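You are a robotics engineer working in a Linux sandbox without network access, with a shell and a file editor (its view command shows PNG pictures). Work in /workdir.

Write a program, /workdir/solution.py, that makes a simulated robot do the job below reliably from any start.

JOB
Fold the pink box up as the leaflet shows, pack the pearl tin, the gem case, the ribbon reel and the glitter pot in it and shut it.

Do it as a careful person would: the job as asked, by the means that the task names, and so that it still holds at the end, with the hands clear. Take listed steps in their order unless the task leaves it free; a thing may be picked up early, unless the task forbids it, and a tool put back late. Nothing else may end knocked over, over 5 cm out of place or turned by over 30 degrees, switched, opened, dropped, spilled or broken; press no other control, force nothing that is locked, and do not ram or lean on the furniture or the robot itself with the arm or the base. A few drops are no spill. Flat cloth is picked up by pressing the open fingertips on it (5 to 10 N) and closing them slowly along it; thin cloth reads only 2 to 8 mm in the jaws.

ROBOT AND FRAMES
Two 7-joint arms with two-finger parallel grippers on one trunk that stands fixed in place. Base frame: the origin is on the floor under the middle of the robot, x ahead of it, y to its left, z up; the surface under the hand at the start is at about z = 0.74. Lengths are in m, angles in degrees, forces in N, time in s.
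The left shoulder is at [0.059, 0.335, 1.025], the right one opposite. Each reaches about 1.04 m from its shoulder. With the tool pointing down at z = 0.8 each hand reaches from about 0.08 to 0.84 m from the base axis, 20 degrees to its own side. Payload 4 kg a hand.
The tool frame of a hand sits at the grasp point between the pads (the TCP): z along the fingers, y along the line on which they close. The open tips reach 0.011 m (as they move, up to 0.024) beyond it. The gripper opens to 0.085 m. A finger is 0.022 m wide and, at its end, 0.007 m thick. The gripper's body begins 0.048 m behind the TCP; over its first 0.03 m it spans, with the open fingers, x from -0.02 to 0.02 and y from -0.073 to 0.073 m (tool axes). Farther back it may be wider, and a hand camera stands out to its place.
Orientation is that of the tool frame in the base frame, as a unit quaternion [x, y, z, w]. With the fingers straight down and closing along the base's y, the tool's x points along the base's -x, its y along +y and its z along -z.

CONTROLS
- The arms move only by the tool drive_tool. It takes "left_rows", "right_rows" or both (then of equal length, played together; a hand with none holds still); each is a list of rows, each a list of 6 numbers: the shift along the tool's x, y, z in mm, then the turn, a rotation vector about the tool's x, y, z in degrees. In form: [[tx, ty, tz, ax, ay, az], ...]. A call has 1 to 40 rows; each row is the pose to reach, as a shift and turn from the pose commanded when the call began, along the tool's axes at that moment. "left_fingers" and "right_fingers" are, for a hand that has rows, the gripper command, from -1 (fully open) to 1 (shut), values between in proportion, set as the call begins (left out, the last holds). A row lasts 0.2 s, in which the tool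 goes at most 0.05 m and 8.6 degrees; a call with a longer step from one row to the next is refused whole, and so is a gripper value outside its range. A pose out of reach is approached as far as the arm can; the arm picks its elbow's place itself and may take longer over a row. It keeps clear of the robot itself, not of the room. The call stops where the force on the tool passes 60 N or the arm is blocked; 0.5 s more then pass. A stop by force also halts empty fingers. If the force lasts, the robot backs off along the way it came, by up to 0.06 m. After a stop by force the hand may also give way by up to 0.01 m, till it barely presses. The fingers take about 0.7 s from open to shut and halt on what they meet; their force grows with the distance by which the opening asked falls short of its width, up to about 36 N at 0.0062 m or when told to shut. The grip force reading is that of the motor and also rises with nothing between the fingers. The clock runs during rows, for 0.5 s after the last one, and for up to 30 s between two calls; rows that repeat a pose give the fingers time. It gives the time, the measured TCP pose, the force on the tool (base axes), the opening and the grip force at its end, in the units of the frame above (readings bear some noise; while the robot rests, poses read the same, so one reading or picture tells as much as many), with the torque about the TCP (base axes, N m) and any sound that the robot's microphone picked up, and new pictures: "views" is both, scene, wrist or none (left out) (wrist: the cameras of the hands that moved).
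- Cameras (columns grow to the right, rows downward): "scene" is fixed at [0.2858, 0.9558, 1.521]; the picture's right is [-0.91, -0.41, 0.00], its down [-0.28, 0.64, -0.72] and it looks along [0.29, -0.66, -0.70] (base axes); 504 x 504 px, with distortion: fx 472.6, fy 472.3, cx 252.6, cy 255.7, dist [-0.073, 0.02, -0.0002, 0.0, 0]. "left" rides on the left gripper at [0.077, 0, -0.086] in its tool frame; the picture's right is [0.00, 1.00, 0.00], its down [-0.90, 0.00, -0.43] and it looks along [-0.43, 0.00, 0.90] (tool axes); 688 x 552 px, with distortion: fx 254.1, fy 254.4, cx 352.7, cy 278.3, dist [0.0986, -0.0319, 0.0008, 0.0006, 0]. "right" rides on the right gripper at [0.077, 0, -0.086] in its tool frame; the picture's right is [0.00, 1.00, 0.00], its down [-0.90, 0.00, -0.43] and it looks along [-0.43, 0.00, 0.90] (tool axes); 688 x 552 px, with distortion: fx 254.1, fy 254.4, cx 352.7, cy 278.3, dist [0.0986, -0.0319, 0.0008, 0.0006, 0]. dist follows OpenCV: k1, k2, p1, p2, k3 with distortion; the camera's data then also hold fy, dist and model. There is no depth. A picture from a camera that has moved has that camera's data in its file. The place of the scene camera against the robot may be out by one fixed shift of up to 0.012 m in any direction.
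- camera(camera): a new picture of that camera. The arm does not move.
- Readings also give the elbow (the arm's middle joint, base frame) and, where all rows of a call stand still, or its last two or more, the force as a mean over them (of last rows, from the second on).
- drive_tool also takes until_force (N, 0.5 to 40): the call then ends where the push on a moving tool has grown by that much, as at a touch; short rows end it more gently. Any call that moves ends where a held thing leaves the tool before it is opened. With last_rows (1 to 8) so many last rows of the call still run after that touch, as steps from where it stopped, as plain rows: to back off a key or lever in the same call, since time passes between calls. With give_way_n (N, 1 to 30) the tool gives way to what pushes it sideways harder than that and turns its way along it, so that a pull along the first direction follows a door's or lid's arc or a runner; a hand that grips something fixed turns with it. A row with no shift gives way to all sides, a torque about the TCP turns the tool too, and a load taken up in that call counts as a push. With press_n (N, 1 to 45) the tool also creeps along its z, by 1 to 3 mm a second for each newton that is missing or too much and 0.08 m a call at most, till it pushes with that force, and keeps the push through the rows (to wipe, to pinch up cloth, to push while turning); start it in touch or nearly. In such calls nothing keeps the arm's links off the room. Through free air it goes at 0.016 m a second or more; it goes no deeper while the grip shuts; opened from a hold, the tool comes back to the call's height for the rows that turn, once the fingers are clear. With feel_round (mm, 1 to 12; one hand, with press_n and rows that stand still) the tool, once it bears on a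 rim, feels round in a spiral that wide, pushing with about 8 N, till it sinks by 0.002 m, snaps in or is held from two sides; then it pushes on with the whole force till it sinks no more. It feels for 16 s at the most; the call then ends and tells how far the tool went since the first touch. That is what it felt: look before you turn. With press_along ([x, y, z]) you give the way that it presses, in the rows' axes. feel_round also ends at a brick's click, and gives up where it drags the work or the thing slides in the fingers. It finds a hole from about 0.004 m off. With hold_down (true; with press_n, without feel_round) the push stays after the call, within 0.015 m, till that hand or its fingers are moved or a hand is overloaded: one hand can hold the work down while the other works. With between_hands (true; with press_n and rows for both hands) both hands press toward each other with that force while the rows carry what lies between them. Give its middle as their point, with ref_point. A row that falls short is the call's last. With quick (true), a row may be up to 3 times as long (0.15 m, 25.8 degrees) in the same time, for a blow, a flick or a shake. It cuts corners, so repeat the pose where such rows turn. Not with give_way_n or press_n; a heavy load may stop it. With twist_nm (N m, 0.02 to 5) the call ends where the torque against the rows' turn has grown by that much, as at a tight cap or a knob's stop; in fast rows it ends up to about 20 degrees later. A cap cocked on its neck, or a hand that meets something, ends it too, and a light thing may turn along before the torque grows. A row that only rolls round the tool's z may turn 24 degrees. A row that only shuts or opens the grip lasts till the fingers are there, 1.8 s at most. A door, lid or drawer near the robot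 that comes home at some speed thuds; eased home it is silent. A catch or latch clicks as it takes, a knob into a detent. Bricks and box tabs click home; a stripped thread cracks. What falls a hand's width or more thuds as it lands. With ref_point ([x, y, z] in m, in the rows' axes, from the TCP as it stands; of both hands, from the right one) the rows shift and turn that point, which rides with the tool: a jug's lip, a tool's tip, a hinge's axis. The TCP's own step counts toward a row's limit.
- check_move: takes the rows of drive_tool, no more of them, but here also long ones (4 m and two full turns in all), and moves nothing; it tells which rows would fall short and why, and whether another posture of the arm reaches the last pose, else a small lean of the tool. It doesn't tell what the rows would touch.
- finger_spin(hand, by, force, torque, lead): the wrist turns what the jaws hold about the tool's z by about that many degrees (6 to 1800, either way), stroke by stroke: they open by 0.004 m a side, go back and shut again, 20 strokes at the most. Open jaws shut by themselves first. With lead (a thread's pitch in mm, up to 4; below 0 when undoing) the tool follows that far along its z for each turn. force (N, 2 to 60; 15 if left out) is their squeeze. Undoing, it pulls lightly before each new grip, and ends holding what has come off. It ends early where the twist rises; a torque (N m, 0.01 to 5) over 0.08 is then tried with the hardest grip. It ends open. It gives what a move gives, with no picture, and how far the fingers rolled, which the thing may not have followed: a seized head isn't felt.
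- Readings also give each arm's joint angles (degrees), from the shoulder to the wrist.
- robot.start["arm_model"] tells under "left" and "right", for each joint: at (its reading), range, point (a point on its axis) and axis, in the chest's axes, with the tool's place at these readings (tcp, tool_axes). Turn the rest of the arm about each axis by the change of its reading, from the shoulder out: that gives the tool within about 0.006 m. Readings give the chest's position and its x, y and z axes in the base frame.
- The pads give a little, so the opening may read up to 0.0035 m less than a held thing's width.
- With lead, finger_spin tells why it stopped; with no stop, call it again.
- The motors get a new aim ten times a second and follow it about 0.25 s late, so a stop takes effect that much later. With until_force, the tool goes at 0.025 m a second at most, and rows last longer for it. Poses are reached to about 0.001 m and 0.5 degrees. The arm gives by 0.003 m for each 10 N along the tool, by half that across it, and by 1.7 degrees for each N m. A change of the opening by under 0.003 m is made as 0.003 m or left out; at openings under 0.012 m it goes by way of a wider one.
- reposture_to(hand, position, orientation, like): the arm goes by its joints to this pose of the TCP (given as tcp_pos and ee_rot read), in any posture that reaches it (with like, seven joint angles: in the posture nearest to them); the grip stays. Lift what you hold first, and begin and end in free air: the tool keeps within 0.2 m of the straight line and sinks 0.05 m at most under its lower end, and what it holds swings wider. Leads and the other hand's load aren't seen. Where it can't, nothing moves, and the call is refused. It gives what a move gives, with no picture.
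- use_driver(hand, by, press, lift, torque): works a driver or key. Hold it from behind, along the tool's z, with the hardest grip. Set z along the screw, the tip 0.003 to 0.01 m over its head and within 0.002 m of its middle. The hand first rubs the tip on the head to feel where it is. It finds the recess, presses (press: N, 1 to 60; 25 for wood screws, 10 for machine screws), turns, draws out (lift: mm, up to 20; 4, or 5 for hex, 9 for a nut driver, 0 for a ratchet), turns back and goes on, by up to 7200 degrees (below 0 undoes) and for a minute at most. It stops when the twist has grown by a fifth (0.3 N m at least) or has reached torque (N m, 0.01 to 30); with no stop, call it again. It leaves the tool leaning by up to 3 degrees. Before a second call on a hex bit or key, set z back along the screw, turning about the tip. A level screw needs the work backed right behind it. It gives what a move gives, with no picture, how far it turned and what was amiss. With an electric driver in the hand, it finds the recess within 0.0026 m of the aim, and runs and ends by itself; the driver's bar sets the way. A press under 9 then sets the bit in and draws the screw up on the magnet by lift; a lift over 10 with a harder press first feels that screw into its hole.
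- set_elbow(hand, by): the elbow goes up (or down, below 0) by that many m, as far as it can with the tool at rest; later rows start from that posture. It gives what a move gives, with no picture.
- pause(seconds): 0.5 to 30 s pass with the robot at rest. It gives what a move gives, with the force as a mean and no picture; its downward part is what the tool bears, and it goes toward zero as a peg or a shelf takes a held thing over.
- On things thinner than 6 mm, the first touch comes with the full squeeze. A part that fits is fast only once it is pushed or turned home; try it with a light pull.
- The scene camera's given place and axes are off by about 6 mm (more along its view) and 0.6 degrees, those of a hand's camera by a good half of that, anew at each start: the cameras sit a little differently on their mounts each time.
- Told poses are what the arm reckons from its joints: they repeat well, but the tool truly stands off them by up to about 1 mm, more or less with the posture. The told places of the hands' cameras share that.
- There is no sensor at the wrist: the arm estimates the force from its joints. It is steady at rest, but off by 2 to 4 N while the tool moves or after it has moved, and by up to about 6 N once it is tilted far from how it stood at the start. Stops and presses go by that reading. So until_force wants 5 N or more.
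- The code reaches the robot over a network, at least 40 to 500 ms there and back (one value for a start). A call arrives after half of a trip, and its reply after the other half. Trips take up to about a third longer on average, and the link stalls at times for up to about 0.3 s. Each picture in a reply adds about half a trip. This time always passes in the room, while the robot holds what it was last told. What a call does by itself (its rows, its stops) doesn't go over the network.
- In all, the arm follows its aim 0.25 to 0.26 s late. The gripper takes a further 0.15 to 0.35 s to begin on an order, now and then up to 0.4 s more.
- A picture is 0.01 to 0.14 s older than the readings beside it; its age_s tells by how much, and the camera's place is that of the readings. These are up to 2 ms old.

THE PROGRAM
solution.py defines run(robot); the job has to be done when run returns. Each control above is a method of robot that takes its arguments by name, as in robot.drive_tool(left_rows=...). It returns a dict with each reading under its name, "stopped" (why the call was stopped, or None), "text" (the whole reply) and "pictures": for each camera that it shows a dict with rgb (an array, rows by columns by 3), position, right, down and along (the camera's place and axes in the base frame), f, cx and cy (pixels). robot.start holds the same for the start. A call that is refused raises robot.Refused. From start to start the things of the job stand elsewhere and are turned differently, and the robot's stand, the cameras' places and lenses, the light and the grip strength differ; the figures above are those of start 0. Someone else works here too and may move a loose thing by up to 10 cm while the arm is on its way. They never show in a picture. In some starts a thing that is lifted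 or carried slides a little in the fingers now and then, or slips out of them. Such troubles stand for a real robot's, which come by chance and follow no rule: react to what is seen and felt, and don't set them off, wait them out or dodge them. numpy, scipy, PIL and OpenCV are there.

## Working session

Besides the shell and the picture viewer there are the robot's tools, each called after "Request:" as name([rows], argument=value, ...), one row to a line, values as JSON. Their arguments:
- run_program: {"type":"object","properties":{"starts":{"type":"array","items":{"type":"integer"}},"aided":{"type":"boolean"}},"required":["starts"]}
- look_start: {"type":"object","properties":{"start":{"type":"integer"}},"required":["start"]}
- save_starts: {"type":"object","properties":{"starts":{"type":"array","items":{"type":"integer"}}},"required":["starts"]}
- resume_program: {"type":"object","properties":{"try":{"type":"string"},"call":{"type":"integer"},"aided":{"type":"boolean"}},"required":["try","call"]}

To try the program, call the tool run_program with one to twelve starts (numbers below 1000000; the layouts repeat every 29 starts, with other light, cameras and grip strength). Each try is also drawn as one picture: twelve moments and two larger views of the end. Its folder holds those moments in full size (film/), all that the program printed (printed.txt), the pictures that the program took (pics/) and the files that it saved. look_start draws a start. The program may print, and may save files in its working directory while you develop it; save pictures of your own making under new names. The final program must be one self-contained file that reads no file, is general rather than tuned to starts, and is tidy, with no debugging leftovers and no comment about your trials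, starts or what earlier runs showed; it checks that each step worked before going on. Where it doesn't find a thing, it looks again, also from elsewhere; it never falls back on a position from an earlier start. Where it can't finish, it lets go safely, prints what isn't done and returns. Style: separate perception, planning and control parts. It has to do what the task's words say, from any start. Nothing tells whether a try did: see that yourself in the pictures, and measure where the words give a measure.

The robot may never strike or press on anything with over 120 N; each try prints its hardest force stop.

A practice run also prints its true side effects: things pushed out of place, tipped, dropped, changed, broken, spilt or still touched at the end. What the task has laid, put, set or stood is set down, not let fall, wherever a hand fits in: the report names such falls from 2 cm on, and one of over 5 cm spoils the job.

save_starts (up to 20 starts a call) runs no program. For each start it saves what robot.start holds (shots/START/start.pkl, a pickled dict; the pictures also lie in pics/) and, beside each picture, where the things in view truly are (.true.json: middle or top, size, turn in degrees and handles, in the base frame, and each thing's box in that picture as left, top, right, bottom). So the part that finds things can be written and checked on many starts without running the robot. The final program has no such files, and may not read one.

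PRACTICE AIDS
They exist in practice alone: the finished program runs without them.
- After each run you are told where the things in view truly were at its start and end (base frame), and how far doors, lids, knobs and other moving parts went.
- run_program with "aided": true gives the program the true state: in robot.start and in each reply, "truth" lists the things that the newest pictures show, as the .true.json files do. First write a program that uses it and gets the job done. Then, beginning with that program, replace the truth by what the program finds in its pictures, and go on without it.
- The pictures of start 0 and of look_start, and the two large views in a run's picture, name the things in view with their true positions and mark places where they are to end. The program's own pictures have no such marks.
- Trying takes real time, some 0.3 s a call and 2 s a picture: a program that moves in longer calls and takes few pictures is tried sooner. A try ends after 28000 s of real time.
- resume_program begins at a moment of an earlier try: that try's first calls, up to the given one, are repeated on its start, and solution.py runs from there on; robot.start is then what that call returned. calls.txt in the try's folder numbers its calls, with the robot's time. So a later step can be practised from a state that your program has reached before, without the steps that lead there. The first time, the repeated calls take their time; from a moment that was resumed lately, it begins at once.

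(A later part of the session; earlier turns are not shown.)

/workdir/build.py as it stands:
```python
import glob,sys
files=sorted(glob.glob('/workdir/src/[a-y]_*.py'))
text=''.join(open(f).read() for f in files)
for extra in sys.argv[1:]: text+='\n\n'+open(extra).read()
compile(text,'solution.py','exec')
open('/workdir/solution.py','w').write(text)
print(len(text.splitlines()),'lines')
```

Request:
resume_program(try="070_start142", call=383, aided=true)

```text
start 142: the program ran to its end; ended at 979 s after 75 calls; force stops 0; side effects: none; picture: runs/072_start142/film.png
truly, at the start (base frame, m): pink box middle [0.412, 0.062, 0.741], turned -103.0 degrees; pearl tin middle [0.354, -0.233, 0.754], turned -171.0 degrees; pink box inside top [0.413, 0.061, 0.743], turned -103.0 degrees; gem case middle [0.271, -0.246, 0.754], turned -171.0 degrees; ribbon reel middle [0.341, -0.15, 0.754], turned -171.0 degrees; glitter pot middle [0.258, -0.163, 0.754], turned -171.0 degrees; pink box right side middle [0.387, -0.046, 0.741], turned to 0.0 degrees (shut 90.0, open 0.0); pink box right front ear middle [0.292, -0.024, 0.741], turned to -0.0 degrees (shut 90.0, open 0.0); pink box front wall middle [0.318, 0.083, 0.741], turned to -0.0 degrees (shut 90.0, open 0.0); pink box wall top middle [0.292, 0.09, 0.741], turned to -0.0 degrees (shut 90.0, open 0.0); pink box right back ear middle [0.48, -0.067, 0.741], turned to 0.0 degrees (shut 90.0, open 0.0); pink box back wall middle [0.505, 0.04, 0.741], turned to -0.0 degrees (shut 90.0, open 0.0); pink box inner wall middle [0.266, 0.096, 0.741], turned to 0.0 degrees (shut 90.0, open 0.0); pink box left side middle [0.437, 0.17, 0.741], turned to 0.0 degrees (shut 90.0, open 0.0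); pink box left front ear middle [0.342, 0.191, 0.741], turned to -0.0 degrees (shut 90.0, open 0.0); pink box left back ear middle [0.529, 0.148, 0.741], turned to 0.0 degrees (shut 90.0, open 0.0)
truly, at the end (base frame, m): pink box right lid wing middle [0.421, 0.096, 0.77], turned to 101.1 degrees (shut 90.0, open 0.0); pink box left lid wing middle [0.409, 0.253, 0.77], turned to 101.0 degrees (shut 90.0, open 0.0); pink box right side middle [0.417, 0.088, 0.766], turned to 89.5 degrees (shut 90.0, open 0.0); pink box left side middle [0.404, 0.261, 0.766], turned to 89.5 degrees (shut 90.0, open 0.0); pink box lid middle [0.417, 0.175, 0.788], turned to 93.9 degrees (shut 90.0, open 0.0); pink box back wall middle [0.483, 0.18, 0.766], turned to 87.6 degrees (shut 90.0, open 0.0); pink box wall top middle [0.342, 0.169, 0.79], turned to 83.4 degrees (shut 90.0, open 0.0); pink box lid flap middle [0.35, 0.17, 0.766], turned to 85.9 degrees (shut 90.0, open 0.0); pink box inner wall middle [0.346, 0.169, 0.767], turned to 95.7 degrees (shut 90.0, open 0.0); pink box front wall middle [0.339, 0.169, 0.766], turned to 89.4 degrees (shut 90.0, open 0.0); supplies tray middle [0.306, -0.198, 0.745], turned -171.0 degrees; box leaflet middle [0.72, 0.563, 0.873], turned -75.0 degrees
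truly, parts that move: pink box right side turns from 90 (shut) to 0 (open) degrees: 0 at the start, 0 to 89.5 on the way, 89.5 at the end; pink box right front ear turns from 90 (shut) to 0 (open) degrees: -0 at the start, -0 to -0 on the way, -0 at the end; pink box front wall turns from 90 (shut) to 0 (open) degrees: -0 at the start, -0 to 90.6 on the way, 89.4 at the end; pink box wall top turns from 90 (shut) to 0 (open) degrees: -0 at the start, -0 to 84.1 on the way, 83.4 at the end; pink box right back ear turns from 90 (shut) to 0 (open) degrees: 0 at the start, 0 to 101.9 on the way, 90.7 at the end; pink box back wall turns from 90 (shut) to 0 (open) degrees: -0 at the start, -0 to 90.9 on the way, 87.6 at the end; pink box inner wall turns from 90 (shut) to 0 (open) degrees: 0 at the start, 0 to 96.7 on the way, 95.7 at the end; pink box left side turns from 90 (shut) to 0 (open) degrees: 0 at the start, 0 to 89.5 on the way, 89.5 at the end
```

```bash
cd /workdir; cat runs/072_start142/log.txt
```

```text
887s    travel left+right box [1.2 1.5] -0.7 BW 40 LID -0 FLAP 52 LW 101 RW 102 FW 89 [1 0 0] [-1 -1 -1]
887s    right tip [-67.2 -66.5 120.2] [ 11.  36. -40. 116. -23.  14.  74.]
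893s    hold_down right box [1.2 1.5] -1.2 BW 40 LID -0 FLAP 52 LW 101 RW 102 FW 91 [ 0 -1  0] [-3 -8 28]
893s    right tip [-67.6 -66.7  56.9] [ 11.  46. -40. 118. -20.   3.  77.]
896s    drive left box [1.2 1.5] -1.2 BW 40 LID -0 FLAP 52 LW 101 RW 102 FW 91 [0 0 1] [-2 -7 28]
896s    right tip [-67.4 -66.2  56.9] [ 11.  46. -41. 118. -20.   3.  77.]
901s    drive left box [1.3 2.5] -1.2 BW 86 LID 6 FLAP 52 LW 101 RW 102 FW 90 [ 2  1 -1] [-2 -6 27]
901s    right tip [-67.4 -65.8  57.1] [ 11.  46. -41. 118. -20.   3.  77.]
905s    drive left box [1.3 2.5] -1.2 BW 91 LID 57 FLAP 51 LW 101 RW 101 FW 90 [1 1 3] [-2 -5 26]
905s    right tip [-67.3 -65.5  57. ] [ 11.  46. -41. 118. -20.   2.  77.]
910s    drive left box [1.3 3.5] -0.7 BW 91 LID 56 FLAP 51 LW 101 RW 101 FW 90 [2 1 1] [-2 -6 28]
910s    right tip [-67. -65.  57.] [ 11.  46. -41. 118. -20.   2.  77.]
912s    drive left box [1.3 3.5] -0.7 BW 91 LID 56 FLAP 51 LW 101 RW 101 FW 90 [1 2 2] [-2 -5 27]
912s    right tip [-67.  -64.9  57. ] [ 11.  46. -41. 118. -20.   2.  77.]
915s    drive left box [1.3 3.5] -0.7 BW 91 LID 56 FLAP 51 LW 101 RW 101 FW 90 [0 0 3] [-1 -5 27]
916s    drive left box [1.3 3.5] -0.7 BW 91 LID 56 FLAP 51 LW 101 RW 101 FW 90 [1 0 1] [-2 -4 27]
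920s    let_go right box [0.3 3.6] -0.4 BW 91 LID 56 FLAP 51 LW 101 RW 101 FW 90 [0 0 2] [-2 -1 -1]
922s    drive left box [-0.7  3.6] -0.4 BW 91 LID 62 FLAP 51 LW 101 RW 101 FW 89 [1 1 2] [-1 -1  0]
925s    drive right box [-0.7  3.6] -0.4 BW 91 LID 61 FLAP 51 LW 101 RW 101 FW 89 [1 0 2] [-2 -1 -1]
927s    drive right box [-0.7  3.6] -0.4 BW 91 LID 62 FLAP 53 LW 101 RW 101 FW 89 [1 1 0] [-1 -1  0]
929s    via0 box [-0.7  3.6] -0.4 BW 91 LID 63 FLAP 66 LW 101 RW 101 FW 89 [ 1  0 -1] [-1 -1 -1]
932s    via1 box [1.3 3.5] -0.1 BW 86 LID 69 FLAP 68 LW 101 RW 101 FW 89 [ 2  1 -1] [-2 -1  0]
934s    via2 box [2.3 3.5] 0.7 BW 86 LID 70 FLAP 79 LW 101 RW 101 FW 89 [3 1 0] [-3  0  0]
936s    via3 box [3.3 3.4] 0.7 BW 86 LID 70 FLAP 91 LW 101 RW 101 FW 89 [3 1 1] [-4  0  0]
937s    via4 box [3.3 3.4] 0.7 BW 85 LID 70 FLAP 100 LW 101 RW 101 FW 89 [3 1 0] [-4 -1 -1]
940s    via5 box [3.3 3.4] 0.7 BW 86 LID 74 FLAP 100 LW 101 RW 101 FW 89 [3 1 4] [-3 -1 -1]
942s    via6 box [3.3 3.4] 0.7 BW 86 LID 77 FLAP 99 LW 101 RW 101 FW 89 [5 1 3] [-3 -1 -1]
944s    via7 box [3.3 3.4] 1.0 BW 87 LID 80 FLAP 96 LW 101 RW 101 FW 89 [5 0 6] [-2  0  0]
948s    drive right box [2.3 2.5] 0.7 BW 86 LID 81 FLAP 93 LW 101 RW 101 FW 89 [4 0 6] [-1 -1  0]
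949s    drive right box [2.3 2.5] 0.7 BW 86 LID 81 FLAP 93 LW 101 RW 101 FW 89 [3 0 6] [ 0 -1 -1]
953s STOP drive_tool stopped in row 11 (left hand): the held thing left the tool; the commanded pose is now the measured one
955s    drive left+right box [0.3 2.6] 0.7 BW 88 LID 94 FLAP 86 LW 101 RW 101 FW 89 [ 1  1 -1] [-1  0  0]
959s    drive left box [0.3 2.6] 1.0 BW 88 LID 94 FLAP 86 LW 101 RW 101 FW 89 [ 0  0 -1] [-1 -1 -1]
963s    let_go right box [0.3 2.6] 1.0 BW 88 LID 94 FLAP 86 LW 101 RW 101 FW 89 [ 0  0 -1] [-1  0 -2]
978s 9 look [411 174   5] err [0.4 0.1 0.2] q0.81 BW 87/88 LID 94/94 FLAP 86/86 
```

```bash
cd /workdir; python3 build.py tmp/z_check.py; OMP_NUM_THREADS=1 python3 tmp/mock.py 9 | tail -1; python3 build.py tmp/z_check.py
```

```text
1778 lines
301 calls 644.5999999999998
1778 lines
```

Request:
run_program(starts=[148,166,163,169,153,155,167,170,147,160,146,161])

```text
start 148: the program ran to its end; ended at 897 s after 428 calls; force stops 0; side effects: none; picture: runs/073_start148/film.png
truly, at the start (base frame, m): pink box middle [0.473, 0.016, 0.741], turned -86.0 degrees; pearl tin middle [0.479, -0.29, 0.754], turned 172.0 degrees; pink box inside top [0.474, 0.016, 0.743], turned -86.0 degrees; gem case middle [0.396, -0.278, 0.754], turned 172.0 degrees; ribbon reel middle [0.491, -0.207, 0.754], turned 172.0 degrees; glitter pot middle [0.408, -0.195, 0.754], turned 172.0 degrees; pink box front wall middle [0.377, 0.01, 0.741], turned to -0.0 degrees (shut 90.0, open 0.0); pink box wall top middle [0.35, 0.008, 0.741], turned to -0.0 degrees (shut 90.0, open 0.0); pink box inner wall middle [0.323, 0.006, 0.741], turned to 0.0 degrees (shut 90.0, open 0.0); pink box right front ear middle [0.383, -0.101, 0.741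], turned to -0.0 degrees (shut 90.0, open 0.0); pink box left front ear middle [0.368, 0.12, 0.741], turned to -0.0 degrees (shut 90.0, open 0.0); pink box right side middle [0.48, -0.094, 0.741], turned to 0.0 degrees (shut 90.0, open 0.0); pink box left side middle [0.465, 0.127, 0.741], turned to 0.0 degrees (shut 90.0, open 0.0); pink box back wall middle [0.568, 0.022, 0.741], turned to -0.0 degrees (shut 90.0, open 0.0); pink box right back ear middle [0.575, -0.088, 0.741], turned to 0.0 degrees (shut 90.0, open 0.0); pink box left back ear middle [0.56, 0.133, 0.741], turned to 0.0 degrees (shut 90.0, open 0.0)
truly, at the end (base frame, m): pink box right lid wing middle [0.414, -0.032, 0.77], turned to 100.9 degrees (shut 90.0, open 0.0); pink box left lid wing middle [0.385, 0.122, 0.77], turned to 101.0 degrees (shut 90.0, open 0.0); pink box right side middle [0.411, -0.041, 0.766], turned to 89.5 degrees (shut 90.0, open 0.0); pink box left side middle [0.379, 0.129, 0.766], turned to 89.5 degrees (shut 90.0, open 0.0); pink box lid middle [0.402, 0.046, 0.788], turned to 93.7 degrees (shut 90.0, open 0.0); pink box back wall middle [0.466, 0.058, 0.766], turned to 87.6 degrees (shut 90.0, open 0.0); pink box wall top middle [0.328, 0.032, 0.79], turned to 81.8 degrees (shut 90.0, open 0.0); pink box lid flap middle [0.336, 0.033, 0.767], turned to 86.0 degrees (shut 90.0, open 0.0); pink box inner wall middle [0.331, 0.032, 0.767], turned to 97.2 degrees (shut 90.0, open 0.0); pink box front wall middle [0.324, 0.031, 0.766], turned to 89.5 degrees (shut 90.0, open 0.0); supplies tray middle [0.444, -0.242, 0.745], turned 172.0 degrees
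truly, parts that move: pink box front wall turns from 90 (shut) to 0 (open) degrees: -0 at the start, -0.1 to 90.6 on the way, 89.5 at the end; pink box wall top turns from 90 (shut) to 0 (open) degrees: -0 at the start, -0 to 81.9 on the way, 81.8 at the end; pink box inner wall turns from 90 (shut) to 0 (open) degrees: 0 at the start, 0 to 124.8 on the way, 97.2 at the end; pink box right front ear turns from 90 (shut) to 0 (open) degrees: -0 at the start, -27.9 to 149.6 on the way, 89.6 at the end; pink box left front ear turns from 90 (shut) to 0 (open) degrees: -0 at the start, -30.4 to 147.8 on the way, 89.6 at the end; pink box right side turns from 90 (shut) to 0 (open) degrees: 0 at the start, 0 to 146.6 on the way, 89.5 at the end; pink box left side turns from 90 (shut) to 0 (open) degrees: 0 at the start, 0 to 147.2 on the way, 89.5 at the end; pink box back wall turns from 90 (shut) to 0 (open) degrees: -0 at the start, -0.6 to 91 on the way, 87.6 at the end
pearl tin: something is in the fingers' way

start 166: the program ran to its end; ended at 898 s after 432 calls; force stops 0; side effects: none; picture: runs/073_start166/film.png
truly, at the start (base frame, m): pink box middle [0.442, 0.052, 0.742], turned 28.0 degrees; pearl tin middle [0.42, -0.189, 0.754], turned -120.0 degrees; pink box inside top [0.441, 0.054, 0.743], turned 28.0 degrees; gem case middle [0.378, -0.262, 0.754], turned -120.0 degrees; ribbon reel middle [0.347, -0.147, 0.754], turned -120.0 degrees; glitter pot middle [0.305, -0.22, 0.754], turned -120.0 degrees; pink box front wall middle [0.486, -0.033, 0.742], turned to -0.0 degrees (shut 90.0, open 0.0); pink box right side middle [0.54, 0.103, 0.742], turned to -0.0 degrees (shut 90.0, open 0.0); pink box back wall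 middle [0.397, 0.137, 0.742], turned to 0.0 degrees (shut 90.0, open 0.0); pink box wall top middle [0.499, -0.057, 0.741], turned to 0.0 degrees (shut 90.0, open 0.0); pink box left side middle [0.344, 0.001, 0.742], turned to -0.0 degrees (shut 90.0, open 0.0); pink box right front ear middle [0.585, 0.017, 0.742], turned to -0.0 degrees (shut 90.0, open 0.0); pink box inner wall middle [0.511, -0.081, 0.741], turned to 0.0 degrees (shut 90.0, open 0.0); pink box right back ear middle [0.496, 0.188, 0.741], turned to 0.0 degrees (shut 90.0, open 0.0); pink box left front ear middle [0.389, -0.085, 0.742], turned to -0.0 degrees (shut 90.0, open 0.0); pink box left back ear middle [0.3, 0.085, 0.741], turned to 0.0 degrees (shut 90.0, open 0.0)
truly, at the end (base frame, m): pink box right lid wing middle [0.405, -0.019, 0.77], turned to 100.6 degrees (shut 90.0, open 0.0); pink box left lid wing middle [0.376, 0.135, 0.77], turned to 100.1 degrees (shut 90.0, open 0.0); pink box right side middle [0.402, -0.028, 0.766], turned to 89.5 degrees (shut 90.0, open 0.0); pink box left side middle [0.37, 0.142, 0.766], turned to 89.5 degrees (shut 90.0, open 0.0); pink box lid middle [0.393, 0.058, 0.788], turned to 94.0 degrees (shut 90.0, open 0.0); pink box back wall middle [0.458, 0.07, 0.766], turned to 87.5 degrees (shut 90.0, open 0.0); pink box wall top middle [0.319, 0.044, 0.79], turned to 88.0 degrees (shut 90.0, open 0.0); pink box lid flap middle [0.327, 0.046, 0.766], turned to 85.6 degrees (shut 90.0, open 0.0); pink box inner wall middle [0.323, 0.045, 0.766], turned to 91.1 degrees (shut 90.0, open 0.0); pink box front wall middle [0.316, 0.044, 0.766], turned to 89.4 degrees (shut 90.0, open 0.0); supplies tray middle [0.362, -0.205, 0.745], turned -120.0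 degrees; box leaflet middle [0.766, 0.383, 0.873], turned -72.0 degrees
truly, parts that move: pink box front wall turns from 90 (shut) to 0 (open) degrees: -0 at the start, -0.1 to 90.6 on the way, 89.4 at the end; pink box right side turns from 90 (shut) to 0 (open) degrees: -0 at the start, -0 to 146.7 on the way, 89.5 at the end; pink box back wall turns from 90 (shut) to 0 (open) degrees: 0 at the start, -0.7 to 90.9 on the way, 87.5 at the end; pink box wall top turns from 90 (shut) to 0 (open) degrees: 0 at the start, 0 to 89.6 on the way, 88 at the end; pink box left side turns from 90 (shut) to 0 (open) degrees: -0 at the start, -0 to 145.3 on the way, 89.5 at the end; pink box right front ear turns from 90 (shut) to 0 (open) degrees: -0 at the start, -27.9 to 152.5 on the way, 89.6 at the end; pink box inner wall turns from 90 (shut) to 0 (open) degrees: 0 at the start, 0 to 124.1 on the way, 91.1 at the end; pink box right back ear turns from 90 (shut) to 0 (open) degrees: 0 at the start, -27.9 to 172 on the way, 89.5 at the end

start 163: the program ran to its end; ended at 963 s after 438 calls; force stops 0; side effects: none; picture: runs/073_start163/film.png
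truly, at the start (base frame, m): pink box middle [0.456, 0.266, 0.741], turned -39.0 degrees; pearl tin middle [0.415, 0.03, 0.754], turned -85.0 degrees; pink box inside top [0.457, 0.267, 0.743], turned -39.0 degrees; gem case middle [0.422, -0.053, 0.754], turned -85.0 degrees; ribbon reel middle [0.331, 0.023, 0.754], turned -85.0 degrees; glitter pot middle [0.339, -0.06, 0.754], turned -85.0 degrees; supplies tray middle [0.377, -0.015, 0.745], turned -85.0 degrees; pink box left side middle [0.369, 0.335, 0.741], turned to 0.0 degrees (shut 90.0, open 0.0); pink box left back ear middle [0.429, 0.409, 0.741], turned to 0.0 degrees (shut 90.0, open 0.0); pink box back wall middle [0.516, 0.34, 0.741], turned to -0.0 degrees (shut 90.0, open 0.0); pink box inner wall middle [0.362, 0.148, 0.741], turned to 0.0 degrees (shut 90.0, open 0.0); pink box right front ear middle [0.481, 0.12, 0.741], turned to -0.0 degrees (shut 90.0, open 0.0); pink box left front ear middle [0.309, 0.259, 0.741], turned to -0.0 degrees (shut 90.0, open 0.0); pink box wall top middle [0.379, 0.169, 0.741], turned to -0.0 degrees (shut 90.0, open 0.0); pink box front wall middle [0.396, 0.191, 0.741], turned to -0.0 degrees (shut 90.0, open 0.0); pink box left lid wing middle [0.496, 0.476, 0.741], turned to 0.0 degrees (shut 90.0, open 0.0)
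truly, at the end (base frame, m): pink box right lid wing middle [0.421, 0.112, 0.769], turned to 101.0 degrees (shut 90.0, open 0.0); pink box left lid wing middle [0.417, 0.269, 0.769], turned to 101.0 degrees (shut 90.0, open 0.0); pink box right side middle [0.417, 0.104, 0.766], turned to 89.6 degrees (shut 90.0, open 0.0); pink box left side middle [0.412, 0.277, 0.766], turned to 89.6 degrees (shut 90.0, open 0.0); pink box lid middle [0.421, 0.191, 0.787], turned to 94.4 degrees (shut 90.0, open 0.0); pink box back wall middle [0.487, 0.192, 0.766], turned to 87.5 degrees (shut 90.0, open 0.0); pink box wall top middle [0.346, 0.189, 0.79], turned to 87.7 degrees (shut 90.0, open 0.0); pink box lid flap middle [0.354, 0.189, 0.765], turned to 85.2 degrees (shut 90.0, open 0.0); pink box inner wall middle [0.35, 0.189, 0.766], turned to 91.5 degrees (shut 90.0, open 0.0); supplies tray middle [0.377, -0.016, 0.745], turned -85.0 degrees; pink box front wall middle [0.342, 0.189, 0.766], turned to 89.4 degrees (shut 90.0, open 0.0)
truly, parts that move: pink box left side turns from 90 (shut) to 0 (open) degrees: 0 at the start, 0 to 146.5 on the way, 89.6 at the end; pink box left back ear turns from 90 (shut) to 0 (open) degrees: 0 at the start, -27.9 to 169.1 on the way, 89.5 at the end; pink box back wall turns from 90 (shut) to 0 (open) degrees: -0 at the start, -0.6 to 90.9 on the way, 87.5 at the end; pink box inner wall turns from 90 (shut) to 0 (open) degrees: 0 at the start, 0 to 124.6 on the way, 91.5 at the end; pink box right front ear turns from 90 (shut) to 0 (open) degrees: -0 at the start, -27.9 to 149.3 on the way, 89.6 at the end; pink box left front ear turns from 90 (shut) to 0 (open) degrees: -0 at the start, -27.9 to 144.4 on the way, 89.6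 at the end; pink box wall top turns from 90 (shut) to 0 (open) degrees: -0 at the start, -0 to 89 on the way, 87.7 at the end; pink box front wall turns from 90 (shut) to 0 (open) degrees: -0 at the start, -0 to 90.6 on the way, 89.4 at the end

start 169: the program ran to its end; ended at 1066 s after 454 calls; force stops 0; side effects: none; picture: runs/073_start169/film.png
truly, at the start (base frame, m): pink box middle [0.571, 0.126, 0.741], turned 41.0 degrees; pearl tin middle [0.531, -0.19, 0.754], turned -110.0 degrees; pink box inside top [0.57, 0.127, 0.743], turned 41.0 degrees; gem case middle [0.502, -0.269, 0.754], turned -110.0 degrees; ribbon reel middle [0.452, -0.161, 0.754], turned -110.0 degrees; glitter pot middle [0.423, -0.24, 0.754], turned -110.0 degrees; pink box left back ear middle [0.425, 0.126, 0.741], turned to 0.0 degrees (shut 90.0, open 0.0); pink box left side middle [0.487, 0.054, 0.741], turned to 0.0 degrees (shut 90.0, open 0.0); supplies tray middle [0.477, -0.215, 0.745], turned -110.0 degrees; pink box back wall middle [0.509, 0.199, 0.741], turned to -0.0 degrees (shut 90.0, open 0.0); pink box left lid wing middle [0.372, 0.205, 0.741], turned to 0.0 degrees (shut 90.0, open 0.0); pink box left front ear middle [0.55, -0.02, 0.741], turned to -0.0 degrees (shut 90.0, open 0.0); pink box lid middle [0.45, 0.267, 0.741], turned to -0.0 degrees (shut 90.0, open 0.0); pink box front wall middle [0.633, 0.053, 0.741], turned to -0.0 degrees (shut 90.0, open 0.0); pink box wall top middle [0.651, 0.032, 0.741], turned to -0.0 degrees (shut 90.0, open 0.0); pink box right back ear middle [0.593, 0.27, 0.741], turned to 0.0 degrees (shut 90.0, open 0.0)
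truly, at the end (base frame, m): pink box left lid wing middle [0.424, 0.272, 0.77], turned to 101.1 degrees (shut 90.0, open 0.0); pink box right lid wing middle [0.465, 0.12, 0.77], turned to 101.0 degrees (shut 90.0, open 0.0); pink box right side middle [0.463, 0.111, 0.766], turned to 89.5 degrees (shut 90.0, open 0.0); pink box left side middle [0.418, 0.279, 0.766], turned to 89.5 degrees (shut 90.0, open 0.0); pink box lid middle [0.447, 0.197, 0.788], turned to 93.9 degrees (shut 90.0, open 0.0); pink box back wall middle [0.511, 0.214, 0.766], turned to 87.5 degrees (shut 90.0, open 0.0); pink box wall top middle [0.374, 0.177, 0.79], turned to 89.6 degrees (shut 90.0, open 0.0); pink box lid flap middle [0.382, 0.179, 0.767], turned to 85.6 degrees (shut 90.0, open 0.0); pink box inner wall middle [0.378, 0.178, 0.766], turned to 89.7 degrees (shut 90.0, open 0.0); pink box front wall middle [0.371, 0.176, 0.766], turned to 89.4 degrees (shut 90.0, open 0.0); supplies tray middle [0.477, -0.215, 0.745], turned -110.0 degrees
truly, parts that move: pink box left back ear turns from 90 (shut) to 0 (open) degrees: 0 at the start, -23.8 to 169.3 on the way, 89.4 at the end; pink box left side turns from 90 (shut) to 0 (open) degrees: 0 at the start, 0 to 144.6 on the way, 89.5 at the end; pink box back wall turns from 90 (shut) to 0 (open) degrees: -0 at the start, -0.3 to 90.9 on the way, 87.5 at the end; pink box left lid wing turns from 90 (shut) to 0 (open) degrees: 0 at the start, 0 to 172 on the way, 101.1 at the end; pink box left front ear turns from 90 (shut) to 0 (open) degrees: -0 at the start, -23.8 to 147.8 on the way, 89.6 at the end; pink box lid turns from 90 (shut) to 0 (open) degrees: -0 at the start, -0.5 to 93.9 on the way, 93.9 at the end;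 pink box front wall turns from 90 (shut) to 0 (open) degrees: -0 at the start, -0 to 90.6 on the way, 89.4 at the end; pink box wall top turns from 90 (shut) to 0 (open) degrees: -0 at the start, -0.4 to 91.1 on the way, 89.6 at the end

start 153: the program ran to its end; ended at 977 s after 478 calls; force stops 0; side effects: none; picture: runs/073_start153/film.png
truly, at the start (base frame, m): pink box middle [0.498, 0.17, 0.741], turned 35.0 degrees; pearl tin middle [0.441, -0.094, 0.754], turned 0.0 degrees; pink box inside top [0.497, 0.171, 0.743], turned 35.0 degrees; gem case middle [0.525, -0.094, 0.754], turned 0.0 degrees; ribbon reel middle [0.442, -0.178, 0.754], turned 0.0 degrees; glitter pot middle [0.526, -0.178, 0.754], turned 0.0 degrees; supplies tray middle [0.483, -0.136, 0.745], turned 0.0 degrees; pink box back wall middle [0.444, 0.248, 0.741], turned to -0.0 degrees (shut 90.0, open 0.0); pink box left front ear middle [0.462, 0.027, 0.741], turned to -0.0 degrees (shut 90.0, open 0.0); pink box right back ear middle [0.535, 0.311, 0.741], turned to 0.0 degrees (shut 90.0, open 0.0); pink box right side middle [0.589, 0.232, 0.741], turned to -0.0 degrees (shut 90.0, open 0.0); pink box inner wall middle [0.583, 0.046, 0.741], turned to -0.0 degrees (shut 90.0, open 0.0); pink box lid middle [0.392, 0.323, 0.741], turned to -0.0 degrees (shut 90.0, open 0.0); pink box left back ear middle [0.353, 0.185, 0.741], turned to 0.0 degrees (shut 90.0, open 0.0); pink box wall top middle [0.568, 0.068, 0.741], turned to -0.0 degrees (shut 90.0, open 0.0); pink box left side middle [0.407, 0.107, 0.741], turned to 0.0 degrees (shut 90.0, open 0.0)
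truly, at the end (base frame, m): pink box right lid wing middle [0.407, 0.02, 0.77], turned to 99.6 degrees (shut 90.0, open 0.0); pink box left lid wing middle [0.394, 0.178, 0.77], turned to 99.7 degrees (shut 90.0, open 0.0); pink box right side middle [0.403, 0.012, 0.766], turned to 89.5 degrees (shut 90.0, open 0.0); pink box left side middle [0.389, 0.185, 0.766], turned to 89.5 degrees (shut 90.0, open 0.0); pink box lid middle [0.403, 0.099, 0.788], turned to 93.8 degrees (shut 90.0, open 0.0); pink box back wall middle [0.468, 0.105, 0.766], turned to 87.5 degrees (shut 90.0, open 0.0); pink box wall top middle [0.328, 0.093, 0.79], turned to 90.1 degrees (shut 90.0, open 0.0); pink box lid flap middle [0.336, 0.094, 0.767], turned to 85.9 degrees (shut 90.0, open 0.0); pink box inner wall middle [0.331, 0.093, 0.766], turned to 89.1 degrees (shut 90.0, open 0.0); pink box front wall middle [0.324, 0.093, 0.766], turned to 89.4 degrees (shut 90.0, open 0.0); supplies tray middle [0.483, -0.136, 0.745], turned 0.0 degrees; box leaflet middle [0.804, 0.4, 0.873], turned -77.0 degrees
truly, parts that move: pink box back wall turns from 90 (shut) to 0 (open) degrees: -0 at the start, -0.8 to 90.9 on the way, 87.5 at the end; pink box left front ear turns from 90 (shut) to 0 (open) degrees: -0 at the start, -22.8 to 147.8 on the way, 89.6 at the end; pink box right back ear turns from 90 (shut) to 0 (open) degrees: 0 at the start, -27.9 to 169.5 on the way, 89.8 at the end; pink box right side turns from 90 (shut) to 0 (open) degrees: -0 at the start, -0 to 146.6 on the way, 89.5 at the end; pink box inner wall turns from 90 (shut) to 0 (open) degrees: -0 at the start, -0.1 to 128 on the way, 89.1 at the end; pink box lid turns from 90 (shut) to 0 (open) degrees: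 -0 at the start, -0.3 to 93.8 on the way, 93.8 at the end; pink box left back ear turns from 90 (shut) to 0 (open) degrees: 0 at the start, -22.8 to 170 on the way, 89.7 at the end; pink box wall top turns from 90 (shut) to 0 (open) degrees: -0 at the start, -0.1 to 91.8 on the way, 90.1 at the end

start 155: the program ran to its end; ended at 1032 s after 468 calls; force stops 0; side effects: none; picture: runs/073_start155/film.png
truly, at the start (base frame, m): pink box middle [0.401, 0.259, 0.741], turned -81.0 degrees; pearl tin middle [0.463, -0.046, 0.754], turned -130.0 degrees; pink box inside top [0.403, 0.259, 0.743], turned -81.0 degrees; gem case middle [0.409, -0.11, 0.754], turned -130.0 degrees; ribbon reel middle [0.399, 0.008, 0.754], turned -130.0 degrees; glitter pot middle [0.345, -0.056, 0.754], turned -130.0 degrees; pink box back wall middle [0.496, 0.274, 0.741], turned to -0.0 degrees (shut 90.0, open 0.0); pink box left back ear middle [0.478, 0.383, 0.741], turned to 0.0 degrees (shut 90.0, open 0.0); pink box lid middle [0.585, 0.288, 0.741], turned to 0.0 degrees (shut 90.0, open 0.0); pink box right back ear middle [0.513, 0.164, 0.741], turned to 0.0 degrees (shut 90.0, open 0.0); pink box left side middle [0.384, 0.368, 0.741], turned to 0.0 degrees (shut 90.0, open 0.0); pink box right side middle [0.419, 0.149, 0.741], turned to 0.0 degrees (shut 90.0, open 0.0); pink box left lid wing middle [0.572, 0.387, 0.741], turned to 0.0 degrees (shut 90.0, open 0.0); pink box right lid wing middle [0.604, 0.189, 0.741], turned to 0.0 degrees (shut 90.0, open 0.0); pink box front wall middle [0.307, 0.244, 0.741], turned to -0.0 degrees (shut 90.0, open 0.0); supplies tray middle [0.404, -0.051, 0.745], turned -130.0 degrees
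truly, at the end (base frame, m): pink box right lid wing middle [0.432, 0.11, 0.77], turned to 100.6 degrees (shut 90.0, open 0.0); pink box left lid wing middle [0.411, 0.266, 0.77], turned to 100.6 degrees (shut 90.0, open 0.0); pink box right side middle [0.429, 0.102, 0.766], turned to 89.5 degrees (shut 90.0, open 0.0); pink box left side middle [0.406, 0.273, 0.766], turned to 89.5 degrees (shut 90.0, open 0.0); pink box lid middle [0.424, 0.188, 0.788], turned to 93.8 degrees (shut 90.0, open 0.0); pink box back wall middle [0.489, 0.197, 0.766], turned to 87.5 degrees (shut 90.0, open 0.0); pink box wall top middle [0.35, 0.178, 0.79], turned to 83.1 degrees (shut 90.0, open 0.0); pink box lid flap middle [0.358, 0.179, 0.767], turned to 85.9 degrees (shut 90.0, open 0.0); pink box inner wall middle [0.353, 0.179, 0.767], turned to 96.0 degrees (shut 90.0, open 0.0); pink box front wall middle [0.346, 0.178, 0.766], turned to 89.4 degrees (shut 90.0, open 0.0); supplies tray middle [0.404, -0.051, 0.745], turned -130.0 degrees
truly, parts that move: pink box back wall turns from 90 (shut) to 0 (open) degrees: -0 at the start, -0.7 to 90.9 on the way, 87.5 at the end; pink box left back ear turns from 90 (shut) to 0 (open) degrees: 0 at the start, -31.7 to 169.1 on the way, 89.6 at the end; pink box lid turns from 90 (shut) to 0 (open) degrees: 0 at the start, -0.6 to 93.8 on the way, 93.8 at the end; pink box right back ear turns from 90 (shut) to 0 (open) degrees: 0 at the start, -27.9 to 169.4 on the way, 89.7 at the end; pink box left side turns from 90 (shut) to 0 (open) degrees: 0 at the start, 0 to 147.6 on the way, 89.5 at the end; pink box right side turns from 90 (shut) to 0 (open) degrees: 0 at the start, 0 to 146.5 on the way, 89.5 at the end; pink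 box left lid wing turns from 90 (shut) to 0 (open) degrees: 0 at the start, 0 to 172 on the way, 100.6 at the end; pink box right lid wing turns from 90 (shut) to 0 (open) degrees: 0 at the start, 0 to 171.5 on the way, 100.6 at the end
pearl tin: the right fingers stand at 0 mm and do not hold what they should

start 167: the program ran to its end; ended at 850 s after 443 calls; force stops 0; side effects: none; picture: runs/073_start167/film.png
truly, at the start (base frame, m): pink box middle [0.374, 0.134, 0.741], turned -102.0 degrees; pearl tin middle [0.406, -0.282, 0.754], turned 89.0 degrees; pink box inside top [0.376, 0.133, 0.743], turned -102.0 degrees; gem case middle [0.407, -0.198, 0.754], turned 89.0 degrees; ribbon reel middle [0.49, -0.283, 0.754], turned 89.0 degrees; glitter pot middle [0.491, -0.199, 0.754], turned 89.0 degrees; pink box back wall middle [0.468, 0.113, 0.741], turned to -0.0 degrees (shut 90.0, open 0.0); supplies tray middle [0.448, -0.241, 0.745], turned 89.0 degrees; pink box right back ear middle [0.444, 0.006, 0.741], turned to 0.0 degrees (shut 90.0, open 0.0); pink box lid middle [0.556, 0.094, 0.741], turned to 0.0 degrees (shut 90.0, open 0.0); pink box right side middle [0.351, 0.026, 0.741], turned to 0.0 degrees (shut 90.0, open 0.0); pink box right lid wing middle [0.538, -0.004, 0.741], turned to 0.0 degrees (shut 90.0, open 0.0); pink box left back ear middle [0.491, 0.221, 0.741], turned to 0.0 degrees (shut 90.0, open 0.0); pink box left side middle [0.398, 0.242, 0.741], turned to 0.0 degrees (shut 90.0, open 0.0); pink box left lid wing middle [0.58, 0.191, 0.741], turned to 0.0 degrees (shut 90.0, open 0.0); pink box front wall middle [0.281, 0.154, 0.741], turned to -0.0 degrees (shut 90.0, open 0.0)
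truly, at the end (base frame, m): pink box right lid wing middle [0.405, -0.049, 0.77], turned to 100.8 degrees (shut 90.0, open 0.0); pink box left lid wing middle [0.38, 0.106, 0.77], turned to 100.7 degrees (shut 90.0, open 0.0); pink box right side middle [0.401, -0.058, 0.766], turned to 89.5 degrees (shut 90.0, open 0.0); pink box left side middle [0.374, 0.113, 0.766], turned to 89.5 degrees (shut 90.0, open 0.0); pink box lid middle [0.395, 0.029, 0.788], turned to 94.1 degrees (shut 90.0, open 0.0); pink box back wall middle [0.459, 0.039, 0.766], turned to 87.5 degrees (shut 90.0, open 0.0); pink box wall top middle [0.32, 0.017, 0.79], turned to 81.1 degrees (shut 90.0, open 0.0); pink box lid flap middle [0.328, 0.018, 0.766], turned to 85.6 degrees (shut 90.0, open 0.0); pink box inner wall middle [0.324, 0.017, 0.767], turned to 98.0 degrees (shut 90.0, open 0.0); pink box front wall middle [0.317, 0.016, 0.766], turned to 89.5 degrees (shut 90.0, open 0.0); supplies tray middle [0.448, -0.241, 0.745], turned 89.0 degrees
truly, parts that move: pink box back wall turns from 90 (shut) to 0 (open) degrees: -0 at the start, -0.7 to 91 on the way, 87.5 at the end; pink box right back ear turns from 90 (shut) to 0 (open) degrees: 0 at the start, -27.9 to 171.6 on the way, 89.9 at the end; pink box lid turns from 90 (shut) to 0 (open) degrees: 0 at the start, -1.2 to 94.1 on the way, 94.1 at the end; pink box right side turns from 90 (shut) to 0 (open) degrees: 0 at the start, 0 to 146.7 on the way, 89.5 at the end; pink box right lid wing turns from 90 (shut) to 0 (open) degrees: 0 at the start, 0 to 172 on the way, 100.8 at the end; pink box left back ear turns from 90 (shut) to 0 (open) degrees: 0 at the start, -36.1 to 168.3 on the way, 89.7 at the end; pink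 box left side turns from 90 (shut) to 0 (open) degrees: 0 at the start, 0 to 148.6 on the way, 89.5 at the end; pink box left lid wing turns from 90 (shut) to 0 (open) degrees: 0 at the start, 0 to 172 on the way, 100.7 at the end

start 170: the program ran to its end; ended at 1011 s after 483 calls; force stops 0; side effects: none; picture: runs/073_start170/film.png
truly, at the start (base frame, m): pink box middle [0.46, 0.168, 0.741], turned 53.0 degrees; pearl tin middle [0.42, -0.123, 0.754], turned -12.0 degrees; pink box inside top [0.459, 0.169, 0.743], turned 53.0 degrees; gem case middle [0.502, -0.14, 0.754], turned -12.0 degrees; ribbon reel middle [0.403, -0.205, 0.754], turned -12.0 degrees; glitter pot middle [0.485, -0.222, 0.754], turned -12.0 degrees; supplies tray middle [0.452, -0.173, 0.745], turned -12.0 degrees; pink box right side middle [0.526, 0.257, 0.741], turned to 0.0 degrees (shut 90.0, open 0.0); pink box front wall middle [0.537, 0.111, 0.741], turned to -0.0 degrees (shut 90.0, open 0.0); pink box right front ear middle [0.604, 0.198, 0.741], turned to -0.0 degrees (shut 90.0, open 0.0); pink box wall top middle [0.558, 0.095, 0.741], turned to -0.0 degrees (shut 90.0, open 0.0); pink box inner wall middle [0.58, 0.078, 0.741], turned to 0.0 degrees (shut 90.0, open 0.0); pink box back wall middle [0.383, 0.226, 0.741], turned to -0.0 degrees (shut 90.0, open 0.0); pink box right back ear middle [0.45, 0.314, 0.741], turned to 0.0 degrees (shut 90.0, open 0.0); pink box left side middle [0.394, 0.08, 0.741], turned to 0.0 degrees (shut 90.0, open 0.0); pink box left front ear middle [0.472, 0.022, 0.741], turned to -0.0 degrees (shut 90.0, open 0.0)
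truly, at the end (base frame, m): pink box left lid wing middle [0.4, 0.192, 0.77], turned to 100.7 degrees (shut 90.0, open 0.0); pink box right lid wing middle [0.414, 0.036, 0.77], turned to 100.6 degrees (shut 90.0, open 0.0); pink box left side middle [0.395, 0.2, 0.766], turned to 89.5 degrees (shut 90.0, open 0.0); pink box right side middle [0.41, 0.027, 0.766], turned to 89.5 degrees (shut 90.0, open 0.0); pink box lid middle [0.409, 0.114, 0.788], turned to 93.8 degrees (shut 90.0, open 0.0); pink box back wall middle [0.475, 0.12, 0.766], turned to 87.5 degrees (shut 90.0, open 0.0); pink box wall top middle [0.334, 0.108, 0.79], turned to 90.2 degrees (shut 90.0, open 0.0); pink box lid flap middle [0.342, 0.108, 0.767], turned to 85.8 degrees (shut 90.0, open 0.0); pink box inner wall middle [0.338, 0.108, 0.766], turned to 89.0 degrees (shut 90.0, open 0.0); pink box front wall middle [0.331, 0.107, 0.766], turned to 89.4 degrees (shut 90.0, open 0.0); supplies tray middle [0.452, -0.173, 0.745], turned -12.0 degrees; box leaflet middle [0.732, 0.508, 0.873], turned -79.0 degrees
truly, parts that move: pink box right side turns from 90 (shut) to 0 (open) degrees: 0 at the start, 0 to 145.5 on the way, 89.5 at the end; pink box front wall turns from 90 (shut) to 0 (open) degrees: -0 at the start, -0.1 to 90.9 on the way, 89.4 at the end; pink box right front ear turns from 90 (shut) to 0 (open) degrees: -0 at the start, -26.2 to 148.9 on the way, 89.6 at the end; pink box wall top turns from 90 (shut) to 0 (open) degrees: -0 at the start, -0 to 96.5 on the way, 90.2 at the end; pink box inner wall turns from 90 (shut) to 0 (open) degrees: 0 at the start, 0 to 109 on the way, 89 at the end; pink box back wall turns from 90 (shut) to 0 (open) degrees: -0 at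 the start, -0.8 to 90.9 on the way, 87.5 at the end; pink box right back ear turns from 90 (shut) to 0 (open) degrees: 0 at the start, -26.2 to 172 on the way, 89.4 at the end; pink box left side turns from 90 (shut) to 0 (open) degrees: 0 at the start, 0 to 147.4 on the way, 89.5 at the end
gem case: the right fingers stand at 0 mm and do not hold what they should

start 147: the program ran to its end; ended at 962 s after 411 calls; force stops 0; side effects: none; picture: runs/073_start147/film.png
truly, at the start (base frame, m): pink box middle [0.565, 0.209, 0.742], turned -128.0 degrees; pearl tin middle [0.546, -0.024, 0.754], turned -68.0 degrees; pink box inside top [0.566, 0.208, 0.743], turned -128.0 degrees; gem case middle [0.578, -0.102, 0.754], turned -68.0 degrees; ribbon reel middle [0.468, -0.056, 0.754], turned -68.0 degrees; glitter pot middle [0.5, -0.134, 0.754], turned -68.0 degrees; pink box right front ear middle [0.42, 0.183, 0.742], turned to -0.0 degrees (shut 90.0, open 0.0); pink box right side middle [0.496, 0.122, 0.742], turned to -0.0 degrees (shut 90.0, open 0.0); supplies tray middle [0.523, -0.079, 0.745], turned -68.0 degrees; pink box front wall middle [0.49, 0.268, 0.742], turned to -0.0 degrees (shut 90.0, open 0.0); pink box wall top middle [0.469, 0.285, 0.741], turned to 0.0 degrees (shut 90.0, open 0.0); pink box inner wall middle [0.447, 0.302, 0.741], turned to 0.0 degrees (shut 90.0, open 0.0); pink box right back ear middle [0.571, 0.063, 0.741], turned to 0.0 degrees (shut 90.0, open 0.0); pink box back wall middle [0.64, 0.149, 0.742], turned to 0.0 degrees (shut 90.0, open 0.0); pink box left front ear middle [0.557, 0.356, 0.742], turned to -0.0 degrees (shut 90.0, open 0.0); pink box left side middle [0.634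, 0.295, 0.742], turned to -0.0 degrees (shut 90.0, open 0.0)
truly, at the end (base frame, m): pink box right lid wing middle [0.418, 0.085, 0.77], turned to 101.0 degrees (shut 90.0, open 0.0); pink box left lid wing middle [0.394, 0.24, 0.77], turned to 101.0 degrees (shut 90.0, open 0.0); pink box right side middle [0.415, 0.076, 0.766], turned to 89.4 degrees (shut 90.0, open 0.0); pink box left side middle [0.389, 0.247, 0.766], turned to 89.4 degrees (shut 90.0, open 0.0); pink box lid middle [0.409, 0.163, 0.788], turned to 93.7 degrees (shut 90.0, open 0.0); pink box back wall middle [0.473, 0.173, 0.766], turned to 87.5 degrees (shut 90.0, open 0.0); pink box wall top middle [0.334, 0.151, 0.79], turned to 83.4 degrees (shut 90.0, open 0.0); pink box lid flap middle [0.342, 0.153, 0.767], turned to 86.0 degrees (shut 90.0, open 0.0); pink box inner wall middle [0.338, 0.152, 0.767], turned to 95.7 degrees (shut 90.0, open 0.0); pink box front wall middle [0.331, 0.151, 0.766], turned to 89.4 degrees (shut 90.0, open 0.0); supplies tray middle [0.523, -0.079, 0.745], turned -68.0 degrees
truly, parts that move: pink box right front ear turns from 90 (shut) to 0 (open) degrees: -0 at the start, -25.6 to 148.5 on the way, 89.6 at the end; pink box right side turns from 90 (shut) to 0 (open) degrees: -0 at the start, -0 to 145.3 on the way, 89.4 at the end; pink box front wall turns from 90 (shut) to 0 (open) degrees: -0 at the start, -0 to 90.6 on the way, 89.4 at the end; pink box wall top turns from 90 (shut) to 0 (open) degrees: 0 at the start, -0.2 to 83.6 on the way, 83.4 at the end; pink box inner wall turns from 90 (shut) to 0 (open) degrees: 0 at the start, -0.3 to 123.7 on the way, 95.7 at the end; pink box right back ear turns from 90 (shut) to 0 (open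) degrees: 0 at the start, -25.6 to 170.6 on the way, 89.6 at the end; pink box back wall turns from 90 (shut) to 0 (open) degrees: 0 at the start, -0.3 to 90.9 on the way, 87.5 at the end; pink box left front ear turns from 90 (shut) to 0 (open) degrees: -0 at the start, -25.4 to 146.4 on the way, 89.6 at the end

start 160: the program ran to its end; ended at 919 s after 431 calls; force stops 0; side effects: none; picture: runs/073_start160/film.png
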